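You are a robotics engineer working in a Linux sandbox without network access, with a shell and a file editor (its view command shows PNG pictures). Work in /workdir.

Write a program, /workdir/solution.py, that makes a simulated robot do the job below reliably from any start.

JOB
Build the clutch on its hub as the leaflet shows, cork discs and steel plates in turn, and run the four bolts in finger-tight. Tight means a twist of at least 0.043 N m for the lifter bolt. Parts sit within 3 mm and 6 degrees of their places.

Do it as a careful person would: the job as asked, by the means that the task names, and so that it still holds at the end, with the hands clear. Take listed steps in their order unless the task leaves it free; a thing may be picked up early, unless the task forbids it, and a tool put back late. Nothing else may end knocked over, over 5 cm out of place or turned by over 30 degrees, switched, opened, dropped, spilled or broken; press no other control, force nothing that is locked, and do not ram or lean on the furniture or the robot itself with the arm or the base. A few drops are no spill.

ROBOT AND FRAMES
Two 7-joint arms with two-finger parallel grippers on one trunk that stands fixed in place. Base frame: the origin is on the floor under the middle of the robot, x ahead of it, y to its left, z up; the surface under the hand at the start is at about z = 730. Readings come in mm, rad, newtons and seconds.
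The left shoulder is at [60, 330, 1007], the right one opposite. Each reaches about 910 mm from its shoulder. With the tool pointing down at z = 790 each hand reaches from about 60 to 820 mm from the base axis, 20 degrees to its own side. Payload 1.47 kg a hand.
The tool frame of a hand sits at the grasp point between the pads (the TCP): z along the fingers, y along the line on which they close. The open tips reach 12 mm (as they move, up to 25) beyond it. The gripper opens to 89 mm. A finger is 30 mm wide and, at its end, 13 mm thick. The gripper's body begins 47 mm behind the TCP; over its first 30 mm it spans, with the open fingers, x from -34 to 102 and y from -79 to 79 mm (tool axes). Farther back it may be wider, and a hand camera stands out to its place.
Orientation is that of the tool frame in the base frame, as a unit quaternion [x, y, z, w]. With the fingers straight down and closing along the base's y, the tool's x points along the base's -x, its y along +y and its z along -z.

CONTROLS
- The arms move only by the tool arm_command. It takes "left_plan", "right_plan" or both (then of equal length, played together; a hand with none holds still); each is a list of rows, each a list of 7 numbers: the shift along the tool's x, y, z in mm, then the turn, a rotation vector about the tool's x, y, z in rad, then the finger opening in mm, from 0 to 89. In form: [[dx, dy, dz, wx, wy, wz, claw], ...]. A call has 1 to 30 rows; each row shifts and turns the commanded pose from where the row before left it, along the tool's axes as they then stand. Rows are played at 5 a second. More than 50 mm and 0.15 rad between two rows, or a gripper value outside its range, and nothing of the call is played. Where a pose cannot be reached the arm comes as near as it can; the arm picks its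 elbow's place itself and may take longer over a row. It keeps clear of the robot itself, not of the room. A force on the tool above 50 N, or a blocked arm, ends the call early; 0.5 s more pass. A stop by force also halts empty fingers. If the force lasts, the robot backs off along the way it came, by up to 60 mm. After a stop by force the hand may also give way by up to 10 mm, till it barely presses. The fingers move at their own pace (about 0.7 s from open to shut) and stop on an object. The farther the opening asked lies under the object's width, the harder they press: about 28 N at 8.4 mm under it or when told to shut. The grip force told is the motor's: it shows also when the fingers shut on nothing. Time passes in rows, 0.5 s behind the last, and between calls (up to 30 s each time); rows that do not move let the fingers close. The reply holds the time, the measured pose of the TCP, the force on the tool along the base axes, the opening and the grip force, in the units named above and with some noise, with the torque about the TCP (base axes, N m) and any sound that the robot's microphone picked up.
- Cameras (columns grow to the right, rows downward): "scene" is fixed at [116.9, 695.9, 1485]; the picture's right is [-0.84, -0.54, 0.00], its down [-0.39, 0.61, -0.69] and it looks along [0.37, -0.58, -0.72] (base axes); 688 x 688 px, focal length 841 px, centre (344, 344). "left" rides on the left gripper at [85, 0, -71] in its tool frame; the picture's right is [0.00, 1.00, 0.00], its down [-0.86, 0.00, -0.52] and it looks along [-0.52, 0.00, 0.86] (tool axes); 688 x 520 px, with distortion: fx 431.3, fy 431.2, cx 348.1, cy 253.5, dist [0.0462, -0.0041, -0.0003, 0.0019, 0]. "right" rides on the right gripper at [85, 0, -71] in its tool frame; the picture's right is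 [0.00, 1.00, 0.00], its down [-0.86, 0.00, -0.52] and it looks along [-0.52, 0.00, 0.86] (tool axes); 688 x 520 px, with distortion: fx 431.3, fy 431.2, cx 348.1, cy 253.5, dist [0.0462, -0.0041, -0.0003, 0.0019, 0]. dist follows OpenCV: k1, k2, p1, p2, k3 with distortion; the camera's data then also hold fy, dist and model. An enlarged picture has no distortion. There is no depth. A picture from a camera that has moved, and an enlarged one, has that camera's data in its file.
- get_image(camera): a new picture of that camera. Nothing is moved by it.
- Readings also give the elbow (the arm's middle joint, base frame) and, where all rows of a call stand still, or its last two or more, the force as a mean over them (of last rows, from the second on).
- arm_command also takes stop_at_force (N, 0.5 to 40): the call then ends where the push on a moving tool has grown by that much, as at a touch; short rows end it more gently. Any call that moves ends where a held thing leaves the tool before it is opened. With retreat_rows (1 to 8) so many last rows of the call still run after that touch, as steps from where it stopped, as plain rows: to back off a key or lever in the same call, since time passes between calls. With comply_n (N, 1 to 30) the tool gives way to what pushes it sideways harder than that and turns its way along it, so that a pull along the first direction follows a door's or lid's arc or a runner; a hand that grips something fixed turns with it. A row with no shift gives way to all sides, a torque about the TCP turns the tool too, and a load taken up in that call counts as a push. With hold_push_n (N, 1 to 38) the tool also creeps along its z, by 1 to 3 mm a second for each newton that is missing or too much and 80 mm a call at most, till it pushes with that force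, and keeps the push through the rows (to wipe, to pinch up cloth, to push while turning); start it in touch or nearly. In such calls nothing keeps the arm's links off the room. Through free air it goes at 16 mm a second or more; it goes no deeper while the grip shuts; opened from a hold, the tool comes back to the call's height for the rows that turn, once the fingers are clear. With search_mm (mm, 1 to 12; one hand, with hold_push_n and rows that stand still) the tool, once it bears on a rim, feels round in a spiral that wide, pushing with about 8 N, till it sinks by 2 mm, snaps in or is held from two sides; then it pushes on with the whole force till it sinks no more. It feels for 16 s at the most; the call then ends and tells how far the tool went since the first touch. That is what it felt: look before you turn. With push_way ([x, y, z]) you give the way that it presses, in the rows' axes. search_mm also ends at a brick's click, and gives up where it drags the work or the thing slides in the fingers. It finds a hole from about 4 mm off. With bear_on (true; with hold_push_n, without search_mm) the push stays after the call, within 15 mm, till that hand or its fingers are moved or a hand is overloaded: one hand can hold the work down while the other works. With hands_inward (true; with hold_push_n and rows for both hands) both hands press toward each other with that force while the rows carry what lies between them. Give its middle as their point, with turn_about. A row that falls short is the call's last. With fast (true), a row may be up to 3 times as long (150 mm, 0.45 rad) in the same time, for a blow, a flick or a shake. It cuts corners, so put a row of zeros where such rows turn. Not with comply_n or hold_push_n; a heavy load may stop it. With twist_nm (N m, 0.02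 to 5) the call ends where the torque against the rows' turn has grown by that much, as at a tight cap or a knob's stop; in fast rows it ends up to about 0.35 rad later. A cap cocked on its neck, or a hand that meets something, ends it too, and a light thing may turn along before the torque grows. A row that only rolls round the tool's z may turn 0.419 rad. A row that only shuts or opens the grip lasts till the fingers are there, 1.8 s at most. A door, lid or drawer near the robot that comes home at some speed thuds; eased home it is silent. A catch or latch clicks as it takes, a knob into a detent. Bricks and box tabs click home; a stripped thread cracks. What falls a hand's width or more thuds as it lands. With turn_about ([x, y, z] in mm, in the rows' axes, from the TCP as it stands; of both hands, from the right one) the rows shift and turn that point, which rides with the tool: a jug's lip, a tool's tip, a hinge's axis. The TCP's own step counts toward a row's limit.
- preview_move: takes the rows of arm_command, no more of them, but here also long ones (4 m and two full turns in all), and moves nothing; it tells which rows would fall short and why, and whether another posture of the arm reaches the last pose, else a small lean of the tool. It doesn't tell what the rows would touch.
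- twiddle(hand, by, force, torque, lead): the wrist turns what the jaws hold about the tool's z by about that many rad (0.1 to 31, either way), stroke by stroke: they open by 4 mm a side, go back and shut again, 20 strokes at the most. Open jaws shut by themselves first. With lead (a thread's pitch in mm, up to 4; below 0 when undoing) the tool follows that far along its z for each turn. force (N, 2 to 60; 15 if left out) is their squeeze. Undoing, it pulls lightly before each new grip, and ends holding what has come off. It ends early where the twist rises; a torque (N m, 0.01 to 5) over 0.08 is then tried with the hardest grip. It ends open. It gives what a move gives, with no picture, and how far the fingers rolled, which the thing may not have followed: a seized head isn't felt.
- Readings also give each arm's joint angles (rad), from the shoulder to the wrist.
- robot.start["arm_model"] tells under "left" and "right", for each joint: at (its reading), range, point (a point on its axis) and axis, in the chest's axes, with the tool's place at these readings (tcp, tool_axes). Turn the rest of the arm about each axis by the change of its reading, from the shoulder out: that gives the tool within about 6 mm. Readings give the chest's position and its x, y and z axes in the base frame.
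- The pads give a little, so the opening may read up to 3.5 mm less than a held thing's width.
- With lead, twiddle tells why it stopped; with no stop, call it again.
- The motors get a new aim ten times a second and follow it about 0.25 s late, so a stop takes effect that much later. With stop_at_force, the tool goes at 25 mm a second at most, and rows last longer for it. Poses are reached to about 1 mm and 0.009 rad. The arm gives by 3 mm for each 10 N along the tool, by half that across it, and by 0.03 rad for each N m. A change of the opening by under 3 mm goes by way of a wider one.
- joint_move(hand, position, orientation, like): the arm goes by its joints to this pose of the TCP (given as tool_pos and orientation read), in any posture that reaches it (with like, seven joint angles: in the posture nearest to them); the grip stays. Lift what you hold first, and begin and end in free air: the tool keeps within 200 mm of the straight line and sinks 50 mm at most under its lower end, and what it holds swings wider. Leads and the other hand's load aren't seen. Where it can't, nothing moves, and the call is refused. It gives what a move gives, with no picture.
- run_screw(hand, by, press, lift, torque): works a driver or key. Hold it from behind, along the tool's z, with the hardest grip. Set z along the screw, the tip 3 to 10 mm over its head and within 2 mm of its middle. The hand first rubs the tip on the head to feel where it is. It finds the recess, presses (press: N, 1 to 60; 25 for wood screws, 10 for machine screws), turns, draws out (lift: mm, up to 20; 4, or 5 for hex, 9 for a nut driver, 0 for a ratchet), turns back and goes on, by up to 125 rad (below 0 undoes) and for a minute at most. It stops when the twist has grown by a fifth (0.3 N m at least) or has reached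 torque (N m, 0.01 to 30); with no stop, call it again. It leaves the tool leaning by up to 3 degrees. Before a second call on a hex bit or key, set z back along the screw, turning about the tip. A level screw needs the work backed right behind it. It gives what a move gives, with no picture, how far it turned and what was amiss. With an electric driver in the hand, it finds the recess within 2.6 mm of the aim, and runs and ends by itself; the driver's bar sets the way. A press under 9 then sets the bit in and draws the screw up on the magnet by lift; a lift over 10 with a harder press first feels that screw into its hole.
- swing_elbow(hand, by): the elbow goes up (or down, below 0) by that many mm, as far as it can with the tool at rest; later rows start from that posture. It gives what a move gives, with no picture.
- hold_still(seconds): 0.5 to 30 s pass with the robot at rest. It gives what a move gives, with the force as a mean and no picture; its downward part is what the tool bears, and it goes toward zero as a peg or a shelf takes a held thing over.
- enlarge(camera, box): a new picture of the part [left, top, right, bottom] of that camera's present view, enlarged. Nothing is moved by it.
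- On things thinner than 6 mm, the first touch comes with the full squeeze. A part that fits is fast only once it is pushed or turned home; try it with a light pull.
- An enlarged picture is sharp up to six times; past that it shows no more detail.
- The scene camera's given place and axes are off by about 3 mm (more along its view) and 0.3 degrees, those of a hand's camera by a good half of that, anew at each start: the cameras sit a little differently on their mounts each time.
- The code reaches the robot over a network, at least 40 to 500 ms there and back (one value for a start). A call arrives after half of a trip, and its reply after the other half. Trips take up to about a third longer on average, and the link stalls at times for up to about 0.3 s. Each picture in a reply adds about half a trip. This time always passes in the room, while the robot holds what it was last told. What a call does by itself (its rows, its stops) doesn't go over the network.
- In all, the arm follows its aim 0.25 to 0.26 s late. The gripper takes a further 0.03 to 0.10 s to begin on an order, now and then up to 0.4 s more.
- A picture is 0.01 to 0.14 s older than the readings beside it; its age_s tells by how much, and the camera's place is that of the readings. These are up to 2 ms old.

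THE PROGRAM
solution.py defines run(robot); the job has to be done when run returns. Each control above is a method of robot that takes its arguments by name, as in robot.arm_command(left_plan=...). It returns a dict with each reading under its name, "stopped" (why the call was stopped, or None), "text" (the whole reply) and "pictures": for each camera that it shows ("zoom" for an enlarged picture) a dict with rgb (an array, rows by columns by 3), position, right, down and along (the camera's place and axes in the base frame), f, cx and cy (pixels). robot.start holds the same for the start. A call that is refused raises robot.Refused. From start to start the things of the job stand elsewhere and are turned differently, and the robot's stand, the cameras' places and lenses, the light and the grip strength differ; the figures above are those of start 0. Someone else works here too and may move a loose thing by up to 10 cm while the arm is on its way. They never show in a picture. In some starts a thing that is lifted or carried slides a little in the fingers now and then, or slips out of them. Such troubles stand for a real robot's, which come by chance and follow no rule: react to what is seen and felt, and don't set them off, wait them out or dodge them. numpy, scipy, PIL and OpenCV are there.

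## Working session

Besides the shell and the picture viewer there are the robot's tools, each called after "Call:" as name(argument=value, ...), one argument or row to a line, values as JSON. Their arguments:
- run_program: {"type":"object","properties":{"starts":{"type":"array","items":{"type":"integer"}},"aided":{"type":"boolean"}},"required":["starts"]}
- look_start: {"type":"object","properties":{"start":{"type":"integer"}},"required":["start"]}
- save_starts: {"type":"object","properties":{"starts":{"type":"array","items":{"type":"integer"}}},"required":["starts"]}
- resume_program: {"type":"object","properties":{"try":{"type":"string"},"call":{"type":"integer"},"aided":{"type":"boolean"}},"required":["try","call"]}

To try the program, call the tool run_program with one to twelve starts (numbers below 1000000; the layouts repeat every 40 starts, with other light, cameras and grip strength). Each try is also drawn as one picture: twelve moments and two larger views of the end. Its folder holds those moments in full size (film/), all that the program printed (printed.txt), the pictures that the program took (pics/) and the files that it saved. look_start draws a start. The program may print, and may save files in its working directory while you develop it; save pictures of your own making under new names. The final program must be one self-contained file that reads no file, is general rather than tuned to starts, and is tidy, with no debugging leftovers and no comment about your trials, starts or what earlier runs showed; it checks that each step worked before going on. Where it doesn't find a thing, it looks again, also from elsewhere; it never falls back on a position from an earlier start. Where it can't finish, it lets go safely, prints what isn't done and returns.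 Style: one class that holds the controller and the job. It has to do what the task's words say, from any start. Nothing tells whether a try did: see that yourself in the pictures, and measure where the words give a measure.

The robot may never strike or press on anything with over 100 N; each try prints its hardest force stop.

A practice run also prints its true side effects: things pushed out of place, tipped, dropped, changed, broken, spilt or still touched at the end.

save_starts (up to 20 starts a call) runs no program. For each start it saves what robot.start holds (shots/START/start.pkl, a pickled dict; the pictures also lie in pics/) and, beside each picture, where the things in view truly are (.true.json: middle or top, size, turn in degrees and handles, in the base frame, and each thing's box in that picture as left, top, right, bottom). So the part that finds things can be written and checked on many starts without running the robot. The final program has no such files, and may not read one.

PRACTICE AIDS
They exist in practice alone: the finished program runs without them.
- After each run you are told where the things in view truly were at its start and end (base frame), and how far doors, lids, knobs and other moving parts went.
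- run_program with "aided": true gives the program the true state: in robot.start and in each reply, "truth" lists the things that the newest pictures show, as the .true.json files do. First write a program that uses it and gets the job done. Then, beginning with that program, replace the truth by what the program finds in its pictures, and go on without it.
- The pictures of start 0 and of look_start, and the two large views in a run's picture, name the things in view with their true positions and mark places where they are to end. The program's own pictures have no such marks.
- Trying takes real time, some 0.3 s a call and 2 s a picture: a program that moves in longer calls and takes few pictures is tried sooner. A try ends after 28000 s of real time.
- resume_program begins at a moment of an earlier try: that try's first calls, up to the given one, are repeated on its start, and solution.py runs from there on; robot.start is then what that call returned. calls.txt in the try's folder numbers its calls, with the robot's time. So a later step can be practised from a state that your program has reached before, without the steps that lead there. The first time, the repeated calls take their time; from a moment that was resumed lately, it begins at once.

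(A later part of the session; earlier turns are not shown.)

```bash
cd /workdir; cat src/q_job.py
```

```text
    # --------------------------------------------------------- clearing a way

    def free_spots(self, radius, near):
        """Places on the bench with room for a part, flat ones close to a point first."""
        taken = footprint(np.vstack([skin(thing) for thing in [self.hub, *self.loose]]), 6) | ~self.area
        room, flat = (CELL * cv2.distanceTransform(np.uint8(mask), cv2.DIST_L2, 3)[::8, ::8] for mask in (~taken, self.plain))
        cost = norm(GRID[::8, ::8] - near[:2]) / 100 + 3 * (flat < radius) + np.maximum(0, radius + 50 - room) / 10
        fits = room > radius + 15
        return GRID[::8, ::8][fits][np.argsort(cost[fits])]

    def park(self, hand):
        """Sets the load down on a free spot of the bench, or failing that where it is."""
        load, obstacles = self.load[hand], self.obstacles(hand)
        start = compose(self.tool(hand), load.held)
        level = swing(start[1][:, 2], UP) @ start[1]
        spots = self.free_spots(SHAPES[load.kind].radius, (start[0] + self.hub.pose[0]) / 2)
        poses = (compose((np.r_[spot, RIB_TOP + 8], about_z(yaw) @ level), inverse(load.held))
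                 for spot, yaw in product(spots[:120:3], (0, 45, -45, 90, -90)))
        poses = (pose for pose in poses if self.room(moved(pose, np.r_[-12 * UP, 0, 0, 0]), obstacles, load.width + 9) > 6
                 and self.strain(hand, pose, obstacles) is not None)
        any(self.travel(hand, pose) for pose in islice(poses, 5))
        self.shift(hand, (TABLE - 1 - self.lowest(hand, self.aim[hand])) * UP, 2, stop_at_force=3)
        if self.holds(hand):
            self.loose.append(Record(kind=load.kind, pose=compose(self.tool(hand), load.held), failures=0,
                                     doubt=spread(2, 3, 5, 3)))
            log('PARKED', desc(self.loose[-1]))  #D
        self.let_go(hand, load.width + 9)
        self.shift(hand, 30 * UP, 6)

    def shove_choices(self, thing):
        """The shoves that an arm can give a thing, each with its hand and its cost."""
        obstacles = self.surroundings(thing)
        near = obstacles[norm(obstacles[:, :3] - middle(thing)) < 260]
        shoves = sorted(shoves_for(thing, near, self.hub), key=lambda shove: shove.cost + 3 * self.tries_at(shove.start))
        for shove in shoves:
            position, axes = shove.start
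            stops = [(position + offset, axes) for offset in
                     (*np.outer(np.linspace(0, shove.length, 8), shove.way), *np.outer((-20, -DRAW_BACK), axes[:, 2]))]
            if all(self.room(stop, near, shove.opening, floor=BASE_TOP + 2) > 0.7 for stop in stops):
                for hand in HANDS:
                    strains = [self.strain(hand, stop, obstacles) for stop in (stops[0], stops[7], self.lifted(hand, stops[-1]))]
                    if None not in strains:
                        yield shove.cost + 3 * self.tries_at(shove.start) + 0.5 * max(strains), hand, shove

    def shove(self, thing):
        """Pushes a thing with the side of a finger to where it can be gripped; tells whether it got at it."""
        for _, hand, shove in sorted(islice(self.shove_choices(thing), 12), key=itemgetter(0))[:5]:
            position, axes = shove.start
            log('SHOVE', hand, desc(thing), 'rel', middle(thing) - self.hub.pose[0], 'way', shove.way, shove.length, 'z', axes[:, 2], 'cost %.1f' % shove.cost)  #D
            self.tried.append(shove.start)
            self.make_way_for(hand)
            self.set_claw(hand, shove.opening)
            if not self.travel(hand, (position - DRAW_BACK * axes[:, 2], axes)):
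                continue
            if norm(position - self.hub.pose[0]) < 130:
                position = position + self.see_hub(hand, self.look(hand))[0].pose[0] - self.hub.pose[0]
            if not self.slide(hand, (position, axes), 3, stop_at_force=4):
                self.shift(hand, -1.5 * axes[:, 2], 2)
            if norm(self.aim[hand][0] - position) < 7:
                self.shift(hand, shove.length * shove.way, 3, stop_at_force=12)
                log('  shoved', self.aim[hand][0] - position)  #D
                thing.pose = (thing.pose[0] + shove.way * ((self.aim[hand][0] - position) @ shove.way - 5), thing.pose[1])
                self.shift(hand, -3 * shove.way, 3)
            self.shift(hand, -DRAW_BACK * axes[:, 2], 6, stop_at_force=12)
            thing.failures = 0
            self.look_at(thing)
            return True
        log('NO SHOVE', desc(thing))  #D
        return False

    def clear_under_flange(self, kind):
        """Finds all four parts of a kind and brings out those that cannot be gripped under the flange."""
        for _ in range(8):
            self.search(kind, len(POSTS))
            stuck = [thing for thing in self.of_kind(kind) if self.off_axis(thing) < FLANGE + 14 and not self.best_grip(thing)]
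            if not stuck:
                break
            if self.look_at(stuck[0]):
                self.shove(stuck[0])

    # --------------------------------------------------------------- fetching

    def off_axis(self, thing):
        return norm((middle(thing) - self.hub.pose[0])[:2])

    def look_at(self, thing):
        """Takes stock close to a thing; tells whether it is still there."""
        place = middle(thing)
        if thing.kind in SLIM and self.off_axis(thing) < FLANGE + 6 and self.height_of(thing) < FLANGE_TOP:
            self.peek_under(heading(place - self.hub.pose[0]))
        else:
            self.inspect(place, CLOSE_VIEW)
        if any(other is thing for other in self.loose):
            return True
        if not any(norm(middle(other) - place) < 40 for other in self.of_kind(thing.kind)):
            self.inspect(place, OVERVIEW)
        return False

    def is_on_hub(self, thing):
        return self.height_of(thing) > FLANGE_TOP - 2

    def effort(self, thing):
        """How hard a part is to take; one that is left on the hub comes before all others."""
        return (8 * any(lies_on(other, thing) for other in self.loose) - 3 * any(lies_on(thing, other) for other in self.loose)
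                - 1000 * self.is_on_hub(thing) + thing.failures + self.off_axis(thing) / 200)

    def top_of_pile(self, thing):
        for _ in range(4):
            thing = next((other for other in self.loose if lies_on(other, thing)), thing)
        return thing

    def fetch(self, kind):
        """Picks up a part of a kind, first clearing what is in its way; gives the hand that holds it, or None."""
        for _ in range(14):
            if not self.search(kind, 1):
                break
            wanted = min(self.of_kind(kind), key=self.effort)
            if not self.look_at(wanted):
                continue
            thing = self.top_of_pile(wanted)
            choice = self.best_grip(thing)
            thing.failures += 1
            if (choice is None or thing.failures > 3 and thing.kind not in ROUND) and self.shove(thing):
                continue
            if choice is None and thing is not wanted:
                thing, choice = wanted, self.best_grip(wanted)
            if choice is None:
                wanted.failures += 5
            elif self.pick_up(choice[0], thing, choice[1]):
                if thing.kind == kind:
                    return choice[0]
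                self.park(choice[0])
        return None

    # --------------------------------------------------------------- building

    def see_on_hub(self, hand, kind, place):
        """The part that has been let go over a place, with its pose taken against the hub, or None."""
        if not self.view_from(hand, self.hub.pose[0] + DRUM_TOP * UP, 220, (62, 72, 52)):
            return None
        points = skin(self.hub)
        view = self.look(hand, points[points[:, 2] > BASE_TOP + 15], 10)
        seat = Record(kind=kind, pose=compose(self.hub.pose, place))
        hub = fit(view, "hub", self.hub.pose, spread(1.5, 1.5, 0.3, 0.3), [seat, *self.built])
        rises = np.arange(0, (DRUM_TOP if kind in RINGS else POST_TOP) + 4 - place[0][2], 6)
        found = max((fit(view, kind, compose(hub.pose, (place[0] + rise * UP, place[1])), spread(1, 3, 4, 2),
                         [hub], kind == "spring") for rise in rises), key=attrgetter("score"))
        log('RESULT', desc(found), to_local(hub.pose, found.pose[0]), 'for', place[0], 'hub %.2f' % hub.score)  #D
        found.pose, found.failures = compose(self.hub.pose, compose(inverse(hub.pose), found.pose)), 0
        return found if found.score > LIKELY else None

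    def misfit(self, part, place):
        """How far a part is from its place: sideways and upward in mm, tilt and twist in degrees."""
        offset, axes = compose(inverse(compose(self.hub.pose, place)), part.pose)
        twist = 0 if part.kind in SLIM else wrap(heading(axes[:, 0]), SHAPES[part.kind].period)
        return np.array([norm(offset[:2]), offset[2], degrees_between(axes[:, 2], UP), twist])

    def settle(self, hand, part, twist):
        """Presses lightly on both sides of a disc or plate on the drum and turns it back by its twist.

        One finger meets its high side first and draws it outward, off the rim of the drum.
        """
        self.set_claw(hand, 85)
        high = heading(-part.pose[1][:, 2])
        obstacles, over = self.obstacles(hand), self.hub.pose[0] + (DRUM_TOP + 14 + tip_reach(85)) * UP
        poses = [(over, hand_axes(high + side + aside, 0)) for aside, side in product((0, 25, -25), (90, -90))]
        if any(self.travel(hand, pose) for pose in poses if self.strain(hand, pose, obstacles) is not None):
            self.shift(hand, (self.height_of(part) - DRUM_TOP - 14) * UP, 2, stop_at_force=3)
            x, y, _ = 0.5 * spoke(high) @ self.aim[hand][1]
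            rolls = [np.radians(twist) / 4] * 4 if abs(twist) > 2.5 else [0.04, -0.04, -0.04, 0.04]
            rows = [(x, y, 0)] * 3 + [(0, 0, roll) for roll in rolls] + [(-x, -y, 0)] * 3
            self.play(hand, [[dx, dy, 0, 0, 0, roll, 85] for dx, dy, roll in rows], hold_push_n=3)
            self.shift(hand, (over[2] - self.aim[hand][0][2]) * UP, 5)

    def seat(self, hand, kind, place):
        """Checks the part that has been let go and helps it down; tells whether it is in its place."""
        for attempt in range(7):
            part = self.see_on_hub(hand, kind, place) or self.see_on_hub(hand, kind, place)
            if part is None:
                return False
            miss = self.misfit(part, place)
            if (abs(miss) < (2.4, 2.2, 4.5, 4.5)).all():
                self.built.append(part)
                return True
            log('MISFIT', miss)  #D
            if miss[1] < -2.2 and kind in RINGS:
                return False
            if kind not in RINGS or miss[0] > 4 or attempt == 6:
                break
            self.settle(hand, part, miss[3])
        part.doubt = spread(1.5, 1.5, 2, 2)
        self.loose.append(part)
        return False

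    def tighten(self, hand, place):
        """Runs in the bolt that has been let go in its post; tells whether it is there."""
        bolt = Record(kind="bolt", pose=compose(self.hub.pose, place), seen=False, tight=False)
        self.built.append(bolt)
        for worker in (hand, hand, *without(HANDS, hand)):
            self.make_way_for(worker)
            bolt.tight = self.run_in(worker, bolt)
            if bolt.tight:
                break
        if not bolt.seen:
            self.built.pop()
        return bolt.seen

    def add_part(self, kind, place):
        """Fetches a part and fits it; tells whether it is in its place."""
        for _ in range(8):
            hand = self.fetch(kind)
            if hand is None:
                return False
            turned = self.put_on(hand, place)
            if turned is None and self.holds(hand):
                self.setbacks.append((hand, kind))
                self.park(hand)
                continue
            spot = to_world(self.tool(hand), self.load[hand].held[0])
            if self.has_lost(hand): log('LOST', kind, spot, 'rel', spot - self.hub.pose[0])  #D
            self.let_go(hand, self.load[hand].width + RELEASE)
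            self.shift(hand, 25 * UP, 8)
            over_hub = turned is not None and norm((spot - self.hub.pose[0])[:2]) < FLANGE
            if over_hub and (self.tighten(hand, turned) if kind == "bolt" else self.seat(hand, kind, turned)):
                return True
            self.inspect(np.r_[spot[:2], TABLE], 330)
        return False

    def build(self):
        """Builds the clutch; gives what is not done, or None."""
        for hand in HANDS:
            self.swing_to(hand, self.ready_pose(hand), self.posture(hand, self.ready_pose(hand)))
            self.set_claw(hand, WIDE_OPEN)
            self.calibrate(hand)
        if not self.find_hub():
            return "the hub was not found, so nothing is built"
        self.survey()
        for t in sorted(self.loose, key=attrgetter('kind')): log('LOOSE', middle(t), desc(t))  #D
        return self.follow_leaflet()

    def follow_leaflet(self):
        for number, (kind, position) in list(enumerate(STEPS))[len(self.built):]:
            log('STEP', number, kind, self.state['t'], 'cpu %.0f wall %.0f' % (_time.process_time(), wall()), _WAIT)  #D
            if kind == "star":
                self.clear_under_flange("bolt")
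            if not self.add_part(kind, (np.array(position, float), np.eye(3))):
                return "these parts are not fitted: " + ", ".join(NAMES[name] for name, _ in STEPS[number:])
        slack = sum(part.kind == "bolt" and not part.tight for part in self.built)
        return f"{slack} of the bolts did not come tight" if slack else None

    def work(self):
        """Does the job, then empties the hands and takes them clear."""
        try:
            undone = self.build()
        except self.robot.Refused as refusal:
            undone = f"the work was broken off with {len(self.built)} of {len(STEPS)} parts fitted ({refusal})"
        for hand in HANDS:
            if self.load[hand]:
                self.park(hand)
            self.rest(hand)
        print(f"Not done: {undone}." if undone else "The clutch is built and its four bolts are finger-tight.")


def run(robot):
    Clutch(robot).work()
```

```bash
cd /workdir; cat src/m_core.py src/n_travel.py
```

```text
# ------------------------------------------------------------------ the job

class Clutch:
    """Drives the robot and builds the clutch."""

    def __init__(self, robot):
        self.robot = robot
        self.state = dict(robot.start)
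        self.arms = {hand: self.read_arm(hand) for hand in HANDS}
        self.aim = {hand: self.measured(hand) for hand in HANDS}
        self.claw = {hand: self.opening(hand) for hand in HANDS}
        self.mount = {hand: MOUNT for hand in HANDS}
        self.bench_edge = -487.0
        self.leaflet = np.zeros((0, 4))
        self.bench = np.zeros(GRID.shape[:2], np.uint8)
        self.area, self.plain = self.bench > 0, self.bench > 0
        self.ground = np.full(GRID.shape[:2], TABLE)
        self.tried, self.setbacks = [], []
        self.hub, self.sightings = None, []
        self.loose, self.built = [], []
        self.load = dict.fromkeys(HANDS)

    # -------------------------------------------------------------- readings

    def read_arm(self, hand):
        model = self.state["arm_model"][hand]
        chest, points = np.array(self.state["chest position"], float), np.array(model["point"], float)
        return Record(chest=chest, points=points, axes=unit(model["axis"]), at=np.array(model["at"]),
                      limits=np.array(model["range"]), shoulder=chest + points[0],
                      tool=(np.array(model["tcp"]), np.array(model["tool_axes"]).T),
                      side=1 if hand == "right" else -1)

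    def call(self, control, **arguments):
        reply = getattr(self.robot, control)(**arguments)
        self.state.update(reply)
        return reply

    def measured(self, hand):
        return (np.array(self.state[hand + "_tool_pos"], float),
                Rotation.from_quat(self.state[hand + "_orientation"]).as_matrix())

    def opening(self, hand):
        return float(np.clip(self.state[hand + "_opening"], 0, WIDE_OPEN))

    def tool(self, hand):
        """Best guess of the tool's pose: the reading and the aim each err by about as much."""
        change = change_between(self.aim[hand], self.measured(hand))
        return moved(self.aim[hand], change * (0.55 if norm(change[:3]) < 3 else 1))

    # ---------------------------------------------------------------- motion

    def play(self, hand, rows, **options):
        """Plays rows; tells whether they ran to their end."""
        rows = [[float(value) for value in row] for row in rows]
        reply = self.call("arm_command", **{hand + "_plan": rows}, **options)
        for row in rows:
            self.aim[hand] = compose(self.aim[hand], (row[:3], turn(row[3:6])))
        gave_way = "hold_push_n" in options or "comply_n" in options
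        if reply["stopped"] or gave_way or norm(self.aim[hand][0] - self.measured(hand)[0]) > 8:
            self.aim[hand] = self.measured(hand)
        return not reply["stopped"]

    def follow(self, hand, poses, **options):
        """Moves the tool through poses, a row for each."""
        steps = [compose(inverse(a), b) for a, b in zip([self.aim[hand], *poses], poses)]
        rows = [[*shift, *turn_of(axes), self.claw[hand]] for shift, axes in steps]
        return all(self.play(hand, rows[k:k + 30], **options) for k in range(0, len(rows), 30))

    def slide(self, hand, pose, step=20.0, **options):
        """Moves the tool along a straight line, so many mm a row."""
        return self.follow(hand, poses_between(self.aim[hand], pose, step)[1:], **options)

    def shift(self, hand, offset, step=20.0, **options):
        return self.slide(hand, (self.aim[hand][0] + offset, self.aim[hand][1]), step, **options)

    def set_claw(self, hand, opening, rows=1):
        self.claw[hand] = float(np.clip(opening, 0, WIDE_OPEN))
        self.play(hand, [[0, 0, 0, 0, 0, 0, self.claw[hand]]] * rows)

    def press(self, hand, force, way=-UP, rows=5, **options):
        """Creeps on along a way until the tool pushes with a force."""
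        self.play(hand, [[0, 0, 0, 0, 0, 0, self.claw[hand]]] * rows, hold_push_n=force,
                  push_way=(way @ self.aim[hand][1]).tolist(), **options)

    def posture(self, hand, pose):
        """Joint angles that reach a pose and keep the arm off the wall, or None."""
        for lean in (0, 25, 50, 80):
            angles = arm_angles(self.arms[hand], pose, lean)
            if angles is None or hand == "left":
                return angles
            if forearm_edge(*arm_chain(self.arms[hand], angles)[:2]) > self.bench_edge:
                return angles
        return None

    def swing_to(self, hand, pose, angles, splits=3):
        """A move by the joints, split up if it is refused; tells whether it got there."""
        try:
            reply = self.call("joint_move", hand=hand, position=pose[0].tolist(), like=angles.tolist(),
                              orientation=Rotation.from_matrix(pose[1]).as_quat().tolist())
        except self.robot.Refused as refusal:
            log('REFUSED', refusal)  #D
            between = 0.6 * self.joints(hand) + 0.4 * angles
            return (splits > 0 and self.swing_to(hand, arm_chain(self.arms[hand], between)[2], between, splits - 1)
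                    and self.swing_to(hand, pose, angles, splits - 1))
        arrived = not reply["stopped"] and norm(self.measured(hand)[0] - pose[0]) < 6
        self.aim[hand] = pose if arrived else self.measured(hand)
        return arrived

    # -------------------------------------------------------------- pictures

    def picture(self, hand, box=(0, 0, *FRAME)):
        reply = self.call("enlarge", camera=hand, box=[int(side) for side in box])
        view = make_view(reply["pictures"]["zoom"])
        view.hand, view.tool = hand, self.tool(hand)
        view.pose = compose(view.tool, self.mount[hand])
        return view

    def look(self, hand, points=None, margin=8.0):
        """A picture, enlarged to these points and a margin in mm, with the fingers masked out."""
        box = (0, 0, *FRAME)
        if points is not None:
            local = to_local(compose(self.tool(hand), self.mount[hand]), np.atleast_2d(points))
            depth = np.maximum(local[:, 2:], 30)
            pixels, pad = LENS_CENTRE + LENS_FOCAL * local[:, :2] / depth, LENS_FOCAL * margin / depth
            low, high = (np.clip(corner, 0, FRAME) for corner in ((pixels - pad).min(0), (pixels + pad).max(0)))
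            size = FRAME * min(1, max(*((high - low) / FRAME), 0.17))
            corner = np.clip((low + high - size) / 2, 0, FRAME - size)
            box = (*corner, *(corner + size))
        view = self.picture(hand, box)
        for block in hand_boxes(self.opening(hand))[:6]:
            corners = project(view, to_world(view.tool, box_corners(block + [[-0.5], [0.5]])))
            cv2.fillConvexPoly(view.free, cv2.convexHull(np.rint(corners).astype(np.int32)), 0)
        return view

    def calibrate(self, hand):
        """Finds where the camera really sits on its hand, from the open fingers in its picture."""
        views = [self.picture(hand, (left, 248, left + 360, 520)) for left in (0, 328)]
        self.mount[hand] = mount_from_fingers(views, WIDE_OPEN - 0.1)

    # ---------------------------------------------------------------- travel

    def joints(self, hand):
        return np.array(self.state[hand + "_joint angles"], float)

    def surroundings(self, apart_from=None):
        """All that stands on the bench."""
        things = without([self.hub, *self.built, *self.loose], apart_from) if self.hub else []
        base = [balls(to_world(self.hub.pose, BASE_PLATE), 3)] if self.hub else []
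        return np.vstack([self.leaflet, *base] + [balls(skin(thing), 0) for thing in things])

    def obstacles(self, hand):
        """All that a hand must keep clear of, the other arm included."""
        other = HANDS[1 - HANDS.index(hand)]
        points, _, tool = arm_chain(self.arms[other], self.joints(other))
        others_hand = to_world(tool, [(0, 0, -20), (0, -35, -70), (0, 35, -70), (55, 0, -80), (0, 0, -140)])
        return np.vstack([self.surroundings(), arm_balls(points) + [0, 0, 0, 20], balls(others_hand, 70)])

    def room(self, pose, obstacles, opening, shut=None, floor=RIB_TOP + 4):
        """The least clearance of a hand at this pose; its body needs more than its fingers."""
        boxes = hand_boxes(opening, shut)
        local = to_local(pose, obstacles[:, :3])
        near = norm(local - [20, 0, -120]) < 200 + obstacles[:, 3]
        corners = to_world(pose, box_corners(boxes))
        gaps = np.minimum(box_gaps(boxes, local[near], obstacles[near, 3]),
                          corners[..., 1].min(1) - self.bench_edge + 14)
        return min(gaps[:4].min(), gaps[4:6].min() - 2, gaps[6:].min() - 5, corners[4:, :, 2].min() - floor)

    def arm_room(self, hand, angles, obstacles):
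        points, ways, _ = arm_chain(self.arms[hand], angles)
        links = arm_balls(points)
        gap = min(ball_gap(links, obstacles[obstacles[:, 2] > TABLE + 45]), links[:, 2].min() - TABLE - 85)
        if hand == "right":
            gap = min(gap, forearm_edge(points, ways) - self.bench_edge + 5, links[:, 1].min() - 50 - self.bench_edge)
        return gap

    def strain(self, hand, pose, obstacles, per_radian=0.0):
        """How awkward a pose is for an arm, with a cost for the way there; None where the arm cannot take it."""
        angles = self.posture(hand, pose)
        if angles is None or abs(angles[5]) < 0.2 or abs(angles[6]) > 2.6 or self.arm_room(hand, angles, obstacles) < 0:
            return None
        return (max(0, abs(angles[6]) - 1.6) + max(0, abs(angles[4]) - 1.0) + 8 * max(0, 0.4 - abs(angles[5]))
                + 4 * max(0, 1.0 - angles[3]) + 3 * max(0, angles[3] - 2.7) + 2 * abs(angles[2])
                + per_radian * abs(angles - self.joints(hand)).max())

    def load_points(self, hand, pose):
        load = self.load[hand]
        return to_world(compose(pose, load.held), SURFACES[load.kind][::5]) if load else np.zeros((0, 3))

    def lowest(self, hand, pose):
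        corners = to_world(pose, box_corners(hand_boxes(self.opening(hand)))).reshape(-1, 3)
        return np.vstack([corners, self.load_points(hand, pose)])[:, 2].min()

    def lifted(self, hand, pose):
        return pose[0] + UP * max(0, CRUISE - self.lowest(hand, pose)), pose[1]

    def way_is_clear(self, hand, postures, obstacles):
        """Whether an arm that goes through these postures draws away from all that is near and meets nothing."""
        poses = [arm_chain(self.arms[hand], angles)[2] for angles in postures]
        changes = np.array([change_between(poses[0], pose) for pose in poses])
        steps = np.diff(changes, axis=0, prepend=0)
        gone = np.cumsum(norm(steps[:, :3]) + 100 * norm(steps[:, 3:]))
        rooms = []
        for angles, pose in zip(postures, poses):
            carried = self.load_points(hand, pose)
            gaps = [self.room(pose, obstacles, self.opening(hand)), self.arm_room(hand, angles, obstacles) + 12]
            if len(carried):
                near = obstacles[norm(obstacles[:, :3] - carried.mean(0)) < 80 + obstacles[:, 3]]
                gaps += [ball_gap(balls(carried, 0), near), carried[:, 1].min() - self.bench_edge + 14]
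            rooms.append(min(gaps))

        def keeps(values, enough, slope):
            ramps = np.minimum(values[0] + slope * gone, values[-1] + slope * (gone[-1] - gone))
            return (values >= np.minimum(enough, ramps - 2)).all()

        if norm(changes[:, :2]).max() < 8 and norm(changes[:, 3:]).max() < 0.1:
            return keeps(rooms, 2, 0)
        return keeps(rooms, 10, 0.1) and keeps([self.lowest(hand, pose) for pose in poses], TABLE + 50, 0.6)

    def swing_is_clear(self, hand, start, end, obstacles):
        count = int(max(norm(change_between(*(arm_chain(self.arms[hand], angles)[2] for angles in (start, end)))[:3]),
                        250 * abs(end - start).max()) / 22)
        return self.way_is_clear(hand, np.linspace(start, end, count + 3), obstacles)

    def line_is_clear(self, hand, start, end, obstacles):
        postures = [arm_angles(self.arms[hand], pose) for pose in poses_between(start, end, 25)]
        return (all(angles is not None and abs(angles[6]) < 2.7 for angles in postures)
                and abs(np.diff(postures, axis=0)).max() < 0.7 and self.arm_room(hand, postures[-1], obstacles) > 0
                and self.way_is_clear(hand, postures, obstacles))

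    def ready_pose(self, hand):
        return np.array([430, 470 if hand == "left" else self.bench_edge + 170, 1000.0]), hand_axes(180, 0)

    def rest_pose(self, hand):
        """A pose so high that the other arm can work under it."""
        return self.ready_pose(hand)[0] + [120, 0, 250], hand_axes(180, 45)

    def rise(self, hand):
        """Lifts the tool straight up, and the elbow too if the arm has let it sink."""
        self.slide(hand, self.lifted(hand, self.aim[hand]))
        if abs(self.joints(hand)[2]) > 0.6:
            self.call("swing_elbow", hand=hand, by=300)
            log('ELBOW', np.degrees(self.joints(hand)).round())  #D

    def carry(self, hand, pose):
        """Takes the load to a pose along straight lines, without swinging it; tells whether it got there."""
        stops = [self.aim[hand], self.lifted(hand, self.aim[hand]), self.lifted(hand, pose), pose]
        legs, obstacles = list(zip(stops, stops[1:])), self.obstacles(hand)
        return (all(self.line_is_clear(hand, *leg, obstacles) for leg in legs)
                and not log('carry', hand, pose[0])  #D
                and self.follow(hand, [step for leg in legs for step in poses_between(*leg, 25)[1:]])
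                and norm(self.measured(hand)[0] - pose[0]) < 6)

    def swing_by_route(self, hand, pose):
        obstacles, over, ready = self.obstacles(hand), self.lifted(hand, pose), self.ready_pose(hand)
        high = self.lifted(hand, self.aim[hand])
        halfway, above = ((high[0] + over[0]) / 2 + [-40, 0, 80], ready[1]), (high[0] + 100 * UP, high[1])
        for route in ([], [over], [high], [high, over], [high, halfway, over], [above, over], [high, ready, over],
                      [above, ready, over]):
            route = [stop for stop in route if min(norm(change_between(stop, end)) for end in (self.aim[hand], pose)) > 1e-3]
            postures = [self.joints(hand)] + [self.posture(hand, stop) for stop in (*route, pose)]
            if all(angles is not None for angles in postures) and all(
                    self.swing_is_clear(hand, a, b, obstacles) for a, b in zip(postures, postures[1:])):
                log('travel', hand, len(route), pose[0], np.degrees(postures[-1]).round())  #D
                return all(self.swing_to(hand, stop, angles) for stop, angles in zip((*route, pose), postures[1:]))
        return False

    def travel(self, hand, pose):
        """Takes the tool, with its load if it has one, to a pose by a clear route; tells whether it got there."""
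        if self.load[hand] and self.carry(hand, pose):
            return True
        if not self.has_lost(hand) and self.swing_by_route(hand, pose):
            return True
        if self.has_lost(hand):
            return False
        log('RISE', hand, np.degrees(self.joints(hand)).round())  #D
        self.rise(hand)
        arrived = self.swing_by_route(hand, pose)
        if not arrived: log('NO TRAVEL', hand, pose[0], pose[1][:, 2], pose[1][:, 0])  #D
        return arrived

    def rest(self, hand):
        if norm(self.aim[hand][0] - self.rest_pose(hand)[0]) > 10:
            self.travel(hand, self.rest_pose(hand))

    def make_way_for(self, hand):
        self.rest(HANDS[1 - HANDS.index(hand)])

    def hands_for(self, point):
        return HANDS if point[1] > 0 else HANDS[::-1]

    def viewpoints(self, hand, point, distance, slope, bearings, obstacles):
        """Poses from which a camera sees a point at one elevation, each with its cost."""
        for bearing, roll in product(bearings[:1] if slope == 90 else bearings, range(0, 360, 30)):
            eye = point + distance * (about_z(bearing) @ about_y(-slope))[:, 0]
            camera = swing(-UP, point - eye) @ about_z(roll) @ about_x(180 - 9)
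            pose = compose((eye, camera), inverse(self.mount[hand]))
            if degrees_between(pose[1][:, 2], -UP) < 78 and self.lowest(hand, pose) > TABLE + 45:
                strain = self.strain(hand, pose, obstacles, 0.5)
                if strain is not None and self.room(pose, obstacles, WIDE_OPEN, self.opening(hand)) > 12:
                    yield strain, pose

    def view_from(self, hand, point, distance, slopes=(90, 75, 62), bearings=range(0, 360, 45)):
        """Takes a camera to where it sees a point from one of these elevations and bearings."""
        self.make_way_for(hand)
        obstacles, choices, tries = self.obstacles(hand), [], 4
        for slope in slopes:
            choices = [(cost - 2.5, pose) for cost, pose in choices]
            choices += self.viewpoints(hand, point, distance, slope, bearings, obstacles)
            choices.sort(key=itemgetter(0))
            while tries and choices and (choices[0][0] < 3 or slope == slopes[-1]):
                if self.travel(hand, choices.pop(0)[1]):
                    if self.opening(hand) < WIDE_OPEN - 2:
                        self.set_claw(hand, WIDE_OPEN)
                    return True
                tries -= 1
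        return False
```

```bash
cd /workdir; cat src/o_find.py src/f_hint.py
```

```text
    # --------------------------------------------------------------- looking

    def covers_of(self, thing):
        return without([self.hub, *self.built, *self.loose], thing)

    def see_again(self, hand, thing, doubt):
        """Fits a thing anew where it is thought to be; tells whether it is there."""
        view = self.look(hand, skin(thing), 5 + 2 * np.sqrt(doubt[0, 0]))
        found = fit(view, thing.kind, thing.pose, doubt, self.covers_of(thing))
        log('  again', desc(found), 'moved', change_between(thing.pose, found.pose)[:3])  #D
        if convincing(found):
            thing.pose, thing.doubt = found.pose, found.doubt + camera_doubt(view, found)
        return convincing(found)

    def find_hub(self):
        """Looks over the bench for the hub; tells whether it is found."""
        for x, y in ((470, -110), (470, 130), (470, -290), (640, -110), (640, 130), (340, 0)):
            hand = self.hands_for((x, y))[0]
            if self.view_from(hand, np.array([x, y, TABLE]), OVERVIEW):
                for point in hub_hints(plan_of(self.look(hand), BASE_TOP + 15))[:3]:
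                    view = self.look(hand, point, 95)
                    foot = on_level(view, project(view, point), BASE_TOP + FLANGE_TOP) - FLANGE_TOP * UP
                    hub = max((fit(view, "hub", (foot, about_z(yaw)), spread(5, 1, 0.3, 5)) for yaw in (0, -15, 15)),
                              key=attrgetter("score"))
                    log('hub', desc(hub))  #D
                    if hub.score > LIKELY:
                        self.hub = hub
                        return True
        return False

    def see_hub(self, hand, view):
        """The hub and what is on it as this camera places them; while it is bare, the sighting is kept."""
        hub = self.hub
        if in_sight(view, skin(hub)).mean() > 0.6:
            found = fit(self.look(hand, skin(hub)), "hub", hub.pose, spread(2.5, 2, 0.3, 0.6), self.built)
            log('  hub', desc(found))  #D
            hub = found if found.score > LIKELY else hub
        if hub is not self.hub and not self.built:
            self.sightings.append((*hub.pose[0][:2], heading(hub.pose[1][:, 0]), pixels_per_mm(view, hub.pose[0]) ** 2))
            x, y, yaw = np.average(np.array(self.sightings)[:, :3], 0, [row[3] for row in self.sightings])
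            self.hub.pose = (np.array([x, y, BASE_TOP]), about_z(yaw))
        shift = compose(hub.pose, inverse(self.hub.pose))
        return [hub] + [Record(kind=part.kind, pose=compose(shift, part.pose)) for part in self.built]

    def map_bench(self, plan):
        """Adds to the map of the bench, and from it finds the edge by the wall and the foot of the leaflet."""
        ground = opened(plan.wood | plan.yellow | plan.green | plan.blue, 4).astype(np.uint8)
        outlines = cv2.findContours(ground, cv2.RETR_EXTERNAL, cv2.CHAIN_APPROX_SIMPLE)[0]
        cv2.drawContours(self.bench, [line for line in outlines if cv2.contourArea(line) > 2000], -1, 1, cv2.FILLED)
        self.plain |= opened(plan.shown & (abs(plan.edges) < 0.3), 12)
        offset = GRID - self.hub.pose[0][:2]
        inside = ((offset > WORK_AREA[0]) & (offset < WORK_AREA[1])).all(-1)
        rows, columns = ((self.bench * inside).sum(axis) > 40 for axis in (1, 0))
        self.bench_edge = min([self.bench_edge, *GRID[0, columns, 1]])
        beyond = np.cumsum(opened(self.bench == 0, 16) & (offset[..., 0] > 265), 0) > 0
        self.area = cv2.erode(np.uint8(np.outer(rows, columns) & ~beyond), disc(8)) > 0
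        feet = GRID[beyond.argmax(0), np.arange(GRID.shape[1])][beyond.any(0) & inside.any(0)][::7]
        self.leaflet = np.array([(x + 8 + 0.4 * z, y, TABLE + z, 12) for x, y in feet for z in range(0, 300, 15)
                                 if x < self.hub.pose[0][0] + WORK_AREA[1][0] - 40]).reshape(-1, 4)

    def note(self, hand, point, kinds, fixed):
        """Looks closely at a hint, and lists the part that is there if it is a new one."""
        view = self.look(hand, point, SHAPES[kinds[0]].radius + 18)
        on_base = (abs(to_local(self.hub.pose, point)[:2]) < BASE_SIZE).all()
        floor = BASE_TOP if on_base or kinds[0] not in SLIM else TABLE + 3
        found = recognise(view, point, kinds, floor, fixed + (self.loose if kinds == ROUND else []))
        log('  hint', kinds[0], point[:2], 'proof %.2f' % found.proof, desc(found))  #D
        if not convincing(found, 0.17 if found.kind == "star" else 0.06):
            return
        wide = found.kind in ROUND
        taken = [middle(other) for other in self.loose + fixed[1:] if (other.kind in ROUND) == wide]
        taken += [] if wide else [to_world(fixed[0].pose, (*screw, 3)) for screw in SCREWS]
        apart = norm(project(view, np.reshape(taken, (-1, 3))) - project(view, middle(found)))
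        if (apart > (3 if wide else 8) * pixels_per_mm(view, point)).all():
            found.doubt, found.failures = found.doubt + camera_doubt(view, found), 0
            self.loose.append(found)
            log('NEW', desc(found))  #D

    def take_stock(self, hand, centre, reach):
        """Brings the list of loose parts up to date, as far as the camera sees them round a point."""
        view = self.look(hand)
        fixed = self.see_hub(hand, view) if norm((self.hub.pose[0] - centre)[:2]) < reach + 70 else [self.hub, *self.built]
        from_above = view.pose[1][2, 2] < -0.75
        if from_above:
            self.map_bench(plan_of(view, TABLE))
        for thing in list(self.loose):
            points = skin(thing)
            shown = (in_sight(view, points) & ~behind_things(points, view, fixed)).mean()
            if shown > 0.6 and norm((middle(thing) - centre)[:2]) < reach:
                if not self.see_again(hand, thing, thing.doubt + camera_doubt(view, thing)) and shown > 0.8:
                    self.loose = without(self.loose, thing)
                    log('GONE', desc(thing))  #D
        plan = plan_of(view, PART_LEVEL)
        if from_above:
            self.ground = np.where(plan.shown, ground_in(plan, fixed + self.loose), self.ground)
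        allowed = self.area & (norm(GRID - centre[:2]) < reach) & (cv2.erode(np.uint8(plan.shown), disc(6)) > 0)
        unseen = allowed & (cv2.erode(np.uint8(plan.shown), disc(20)) > 0) & from_above
        for _ in range(12):
            hints = round_hints(plan, fixed + self.loose, unseen)
            if not hints:
                break
            unseen &= ~footprint(hints[0], 8)
            self.note(hand, hints[0], ROUND, fixed)
        if self.lacks("star"):
            for point in star_hints(plan, allowed & ~explained_by(plan, fixed + self.of_kind("gold"), 6))[:2]:
                self.note(hand, point, ("star",), fixed)
        for kind in filter(self.lacks, SLIM):
            for point in patch_hints(plan, fixed + self.loose, allowed, kind)[:8]:
                self.note(hand, point, (kind,), fixed)

    def inspect(self, point, distance, slopes=(90, 75, 62), bearings=range(0, 360, 45)):
        """Takes stock round a point with whichever camera can get there."""
        for hand in self.hands_for(point):
            if self.view_from(hand, point, distance, slopes, bearings):
                log('inspect', hand, point, distance, slopes)  #D
                self.take_stock(hand, point, 0.6 * distance)
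                return

    def stations(self):
        """Points that cover the work area, those on the right of the hub first."""
        offsets = [(-20, -110), (205, -110), (205, -345), (-20, -345), (-20, 125), (205, 125), (205, 360), (-20, 360)]
        return [np.r_[self.hub.pose[0][:2] + offset, TABLE] for offset in offsets]

    def peek_under(self, bearing):
        """Takes stock of what lies under the hub's flange on one side."""
        point = self.hub.pose[0] + 25 * spoke(float(bearing)) + 8 * UP
        self.inspect(point, 210, (33, 40), (bearing, bearing - 20, bearing + 20))

    def survey(self):
        for point in self.stations():
            self.inspect(point, OVERVIEW)
        for bearing in (135, 225, 315, 45):
            self.peek_under(bearing)

    def of_kind(self, kind):
        return [thing for thing in self.loose if thing.kind == kind]

    def lacks(self, kind):
        """Whether fewer parts of a kind are known than are still to be fitted."""
        return len(self.of_kind(kind)) < sum(name == kind for name, _ in STEPS[len(self.built):])

    def search(self, kind, count):
        """Looks round, and again from elsewhere, till so many parts of a kind are known; tells whether they are."""
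        looks = [partial(self.inspect, self.hub.pose[0], 300)]
        looks += [partial(self.peek_under, bearing) for bearing in range(0, 360, 60) if kind in SLIM]
        looks += [partial(self.inspect, point, distance, slopes)
                  for distance, slopes in ((OVERVIEW, (90, 75)), (320, (58, 70))) for point in self.stations()]
        while looks and len(self.of_kind(kind)) < count:
            looks.pop(0)()
        return len(self.of_kind(kind)) >= count


# ------------------------------------------------------------------ finding
# The bench is mapped on a grid. A tint is the logarithm of red and of blue against green.

CELL = 2.0
GRID = np.moveaxis(np.mgrid[150:1000:CELL, -760:620:CELL], 0, -1)
PART_LEVEL = TABLE + 13
TINTS = {"wood": (0.2, -0.29), "grey": (0.05, -0.08), "yellow": (0.26, -0.54), "green": (-0.2, -0.22),
         "blue": (-0.13, 0.13), "navy": (-0.2, 0.42), "red": (0.62, -0.14)}
# How a loose part may lie: its tilt, the step between the headings to try and the doubt in its tilt, in degrees.
LIES = {"cork": [(0, 360, 6)], "steel": [(0, 360, 6)], "gold": [(0, 360, 6)], "star": [(0, 360, 7), (18, 60, 7)],
        "spring": [(0, 360, 2), (90, 30, 6), (45, 60, 15)],
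        "bolt": [(0, 360, 2), (180, 360, 2), (72, 30, 6), (100, 30, 6), (36, 60, 14)]}


def disc(radius):
    size = 2 * int(radius / CELL) + 1
    return cv2.getStructuringElement(cv2.MORPH_ELLIPSE, (size, size))


def opened(mask, radius):
    return cv2.morphologyEx(mask.astype(np.uint8), cv2.MORPH_OPEN, disc(radius)) > 0


def closed(mask, radius):
    return ~opened(~mask, radius)


def cells_of(points):
    cells = np.rint((np.reshape(points, (-1, 3))[:, :2] - GRID[0, 0]) / CELL).astype(int)
    return tuple(np.clip(cells, 0, np.array(GRID.shape[:2]) - 1).T)


def footprint(points, margin):
    """The cells within a margin of these points."""
    mask = np.zeros(GRID.shape[:2], np.uint8)
    mask[cells_of(points)] = 1
    return cv2.dilate(mask, disc(margin)) > 0


def plan_of(view, z):
    """A view laid on the grid at a height: its colours, its edges, and which surface each cell seems to be.

    An edge is a complex number with twice its direction as the phase.
    """
    pixels = project(view, np.dstack([GRID, np.full(GRID.shape[:2], z)]))
    blur = round(max(0.8, 0.6 * pixels_per_mm(view, on_level(view, view.centre, z))), 1)
    image, shown = sample(log_image(view, blur), pixels), sample(view.free, pixels, cv2.BORDER_CONSTANT) > 0
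    colour = np.log(np.exp(image) - 19)
    tint = colour[..., [0, 2]] - colour[..., [1]]
    woody = shown & (norm(tint - TINTS["wood"]) < 0.15)
    if woody.sum() > 500:
        tint += TINTS["wood"] - np.median(tint[woody], 0)
    labels = np.argmin([norm(tint - np.float32(reference)) for reference in TINTS.values()], 0)
    dx, dy = (cv2.Sobel(image, cv2.CV_32F, a, b) / 4 for a, b in ((0, 1), (1, 0)))
    edges = ((dx + 1j * dy) ** 2).sum(-1)
    edges *= cv2.erode(shown.astype(np.uint8), disc(CELL)) / (abs(edges) + 0.15 ** 2)
    return Record(view=view, z=z, light=image.mean(-1), tint=tint, shown=shown, edges=edges,
                  **{name: shown & (labels == k) for k, name in enumerate(TINTS)})


def explained_by(plan, things, margin):
    """The cells on which these things appear."""
    points = np.vstack([np.zeros((0, 3))] + [skin(thing) for thing in things])
    return footprint(on_level(plan.view, project(plan.view, points), plan.z), margin)


def ground_in(plan, things):
    """For each cell the height of the bench, a board or a rib; ribs show as thin light lines."""
    bare = plan.shown & ~explained_by(plan, things, 3)
    painted, wooden = (cv2.GaussianBlur(np.float32(mask & bare), (0, 0), 2)
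                       for mask in (plan.yellow | plan.green | plan.blue | plan.navy, plan.wood))
    board = painted > wooden
    lines = cv2.morphologyEx(np.where(bare, plan.light, plan.light.max()), cv2.MORPH_TOPHAT, disc(4)) * bare
    lines = np.uint8(lines > np.where(cv2.erode(np.uint8(board), disc(4)), 0.06, 0.16))
    _, labels, sizes, _ = cv2.connectedComponentsWithStats(lines)
    ribs = cv2.dilate(lines * (sizes[labels, cv2.CC_STAT_AREA] > 5), disc(2)) > 0
    return np.select([ribs, board], [RIB_TOP, BOARD_TOP], TABLE)


def on_circles(values, radii, width, waves=0):
    """For each cell, the mean of the values on circles round it, weighted by a wave along them."""
    offsets = np.add.outer(np.arange(-36, 37), 1j * np.arange(-36, 37)) * CELL
    band = sum(np.exp(-0.5 * ((abs(offsets) - radius) / width) ** 2) / radius for radius in radii)
    kernel = band / band.sum() * np.exp(1j * waves * np.angle(offsets))
    parts = (np.real, np.imag) if waves else (np.real,)
    return sum(cv2.filter2D(np.float32(part(values)), -1, np.float32(part(kernel))) for part in parts)


def peaks_of(plan, response, least, apart):
    cells = np.nonzero((response > least) & (response >= cv2.dilate(response, disc(apart))))
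    log('peaks', np.c_[GRID[cells], 100 * response[cells]].round().astype(int).tolist()[:12])  #D
    return [np.r_[cell, plan.z] for cell in GRID[cells][np.argsort(-response[cells])]]


def hub_hints(plan):
    """Middles of grey discs with red round them, most likely first."""
    return peaks_of(plan, on_circles(plan.red, (62,), 4) * on_circles(plan.grey, (12, 28, 42), 5), 0.08, 30)


def round_hints(plan, things, allowed):
    """Middles of what may be plates (two circles) or cork discs (a reddish band) other than these things."""
    new = plan.shown & ~explained_by(plan, things, 3)
    redness = cv2.morphologyEx(cv2.blur(plan.tint @ np.float32([1, 0.5]), (2, 2)), cv2.MORPH_TOPHAT, disc(10))
    edges, band = plan.edges * new, np.minimum(redness / 0.16, 1) * new
    response = np.max([on_circles(edges, (40.4, 51), 1.6, 2), on_circles(edges, (31, 54.5), 1.6, 2),
                       on_circles(band, (45.5,), 2) - on_circles(band, (33, 58), 2)], 0)
    return peaks_of(plan, response * allowed, 0.27, 6)


def star_hints(plan, allowed):
    """Middles of dark rings the size of the star plate's bearing with metal round them."""
    darkness = on_circles(plan.light, (13,), 1) - on_circles(plan.light, (8,), 1)
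    return peaks_of(plan, darkness * on_circles(plan.grey, (4, 8, 11), 1.5) * allowed, 0.36, 16)


def patch_hints(plan, things, allowed, kind):
    """Middles of patches with the colour and size of a spring or bolt; the things begin with the hub."""
    base = norm(GRID - on_level(plan.view, project(plan.view, things[0].pose[0]), plan.z)[:2]) < FLANGE
    if kind == "spring":
        mask = closed((plan.navy | plan.blue & base) & ~explained_by(plan, things[1:], 3), 8)
    else:
        mask = opened((plan.grey | plan.wood & base) & ~explained_by(plan, things, 4), CELL)
    glints = base | (plan.light > np.median(plan.light[plan.shown]) + 0.3) | (kind == "spring")
    count, labels = cv2.connectedComponents((mask & allowed).astype(np.uint8))
    patches = sorted((np.nonzero(labels == label) for label in range(1, count)), key=lambda cells: -len(cells[0]))
    return [np.r_[GRID[cells].mean(0), plan.z] for cells in patches
            if 8 <= len(cells[0]) <= 350 and plan.light[cells].std() > 0.07 and glints[cells].any()]


def first_guess(view, kind, axes, point, floor, covers):
    """The pose on a floor at which what shows of a part appears in the direction of a point."""
    points, pixel = SURFACES[kind][::3] @ axes.T, project(view, point)
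    lift = floor - points[:, 2].min()
    origin = np.r_[on_level(view, pixel, lift + points[:, 2].mean())[:2] - points[:, :2].mean(0), lift]
    for _ in range(3 if kind in SLIM else 0):
        shown = (points + origin)[~behind_things(points + origin, view, covers[:1])]
        if len(shown):
            origin += 0.8 * (on_level(view, pixel, shown[:, 2].mean()) - shown.mean(0))
    return origin, axes


def recognise(view, point, kinds, floor, covers):
    """The part of one of these kinds that a view shows best in the direction of a point; the covers begin with the hub."""
    ray = np.r_[(view.pose[0] - point) / (view.pose[0] - point)[2], 0, 0, 0]
    sheltered = kinds[0] == "bolt" and norm((point - covers[0].pose[0])[:2]) < FLANGE
    fits = []
    for kind in kinds:
        for tilt, step, doubt in LIES[kind]:
            prior = spread(2.5, 0.7, doubt, 0.4 * step if 20 < tilt < 160 else 3) + 4.5 ** 2 * np.outer(ray, ray)
            for angle, deeper in product(range(0, 180 if tilt == 90 else 360, step), (0, 3, 6, 9) if sheltered and not tilt else (0,)):
                origin, axes = first_guess(view, kind, about_z(angle) @ about_y(tilt), point, floor, covers)
                guess = (origin - deeper * unit(ray[:3] * [1, 1, 0]), axes)
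                found = fit(view, kind, guess, spread(1.8, 1, doubt, 3) if deeper else prior, covers, True)
                fits.append((found.score + found.proof - 0.012 * doubt - 0.25 * (sheltered and tilt > 0), found))
            best = max(fits, key=itemgetter(0))[1]
            if convincing(best, 0.2):
                return best
    return best


def lies_on(upper, lower):
    """Whether one thing lies over a part of another."""
    if upper is lower or norm(middle(upper) - middle(lower)) > SHAPES[upper.kind].radius + SHAPES[lower.kind].radius:
        return False
    tops, bottoms = skin(upper), skin(lower)
    first, second = np.nonzero(cdist(tops[:, :2], bottoms[:, :2]) < 1.5)
    return len(first) > 12 and (tops[first, 2] - bottoms[second, 2]).mean() > 0
```

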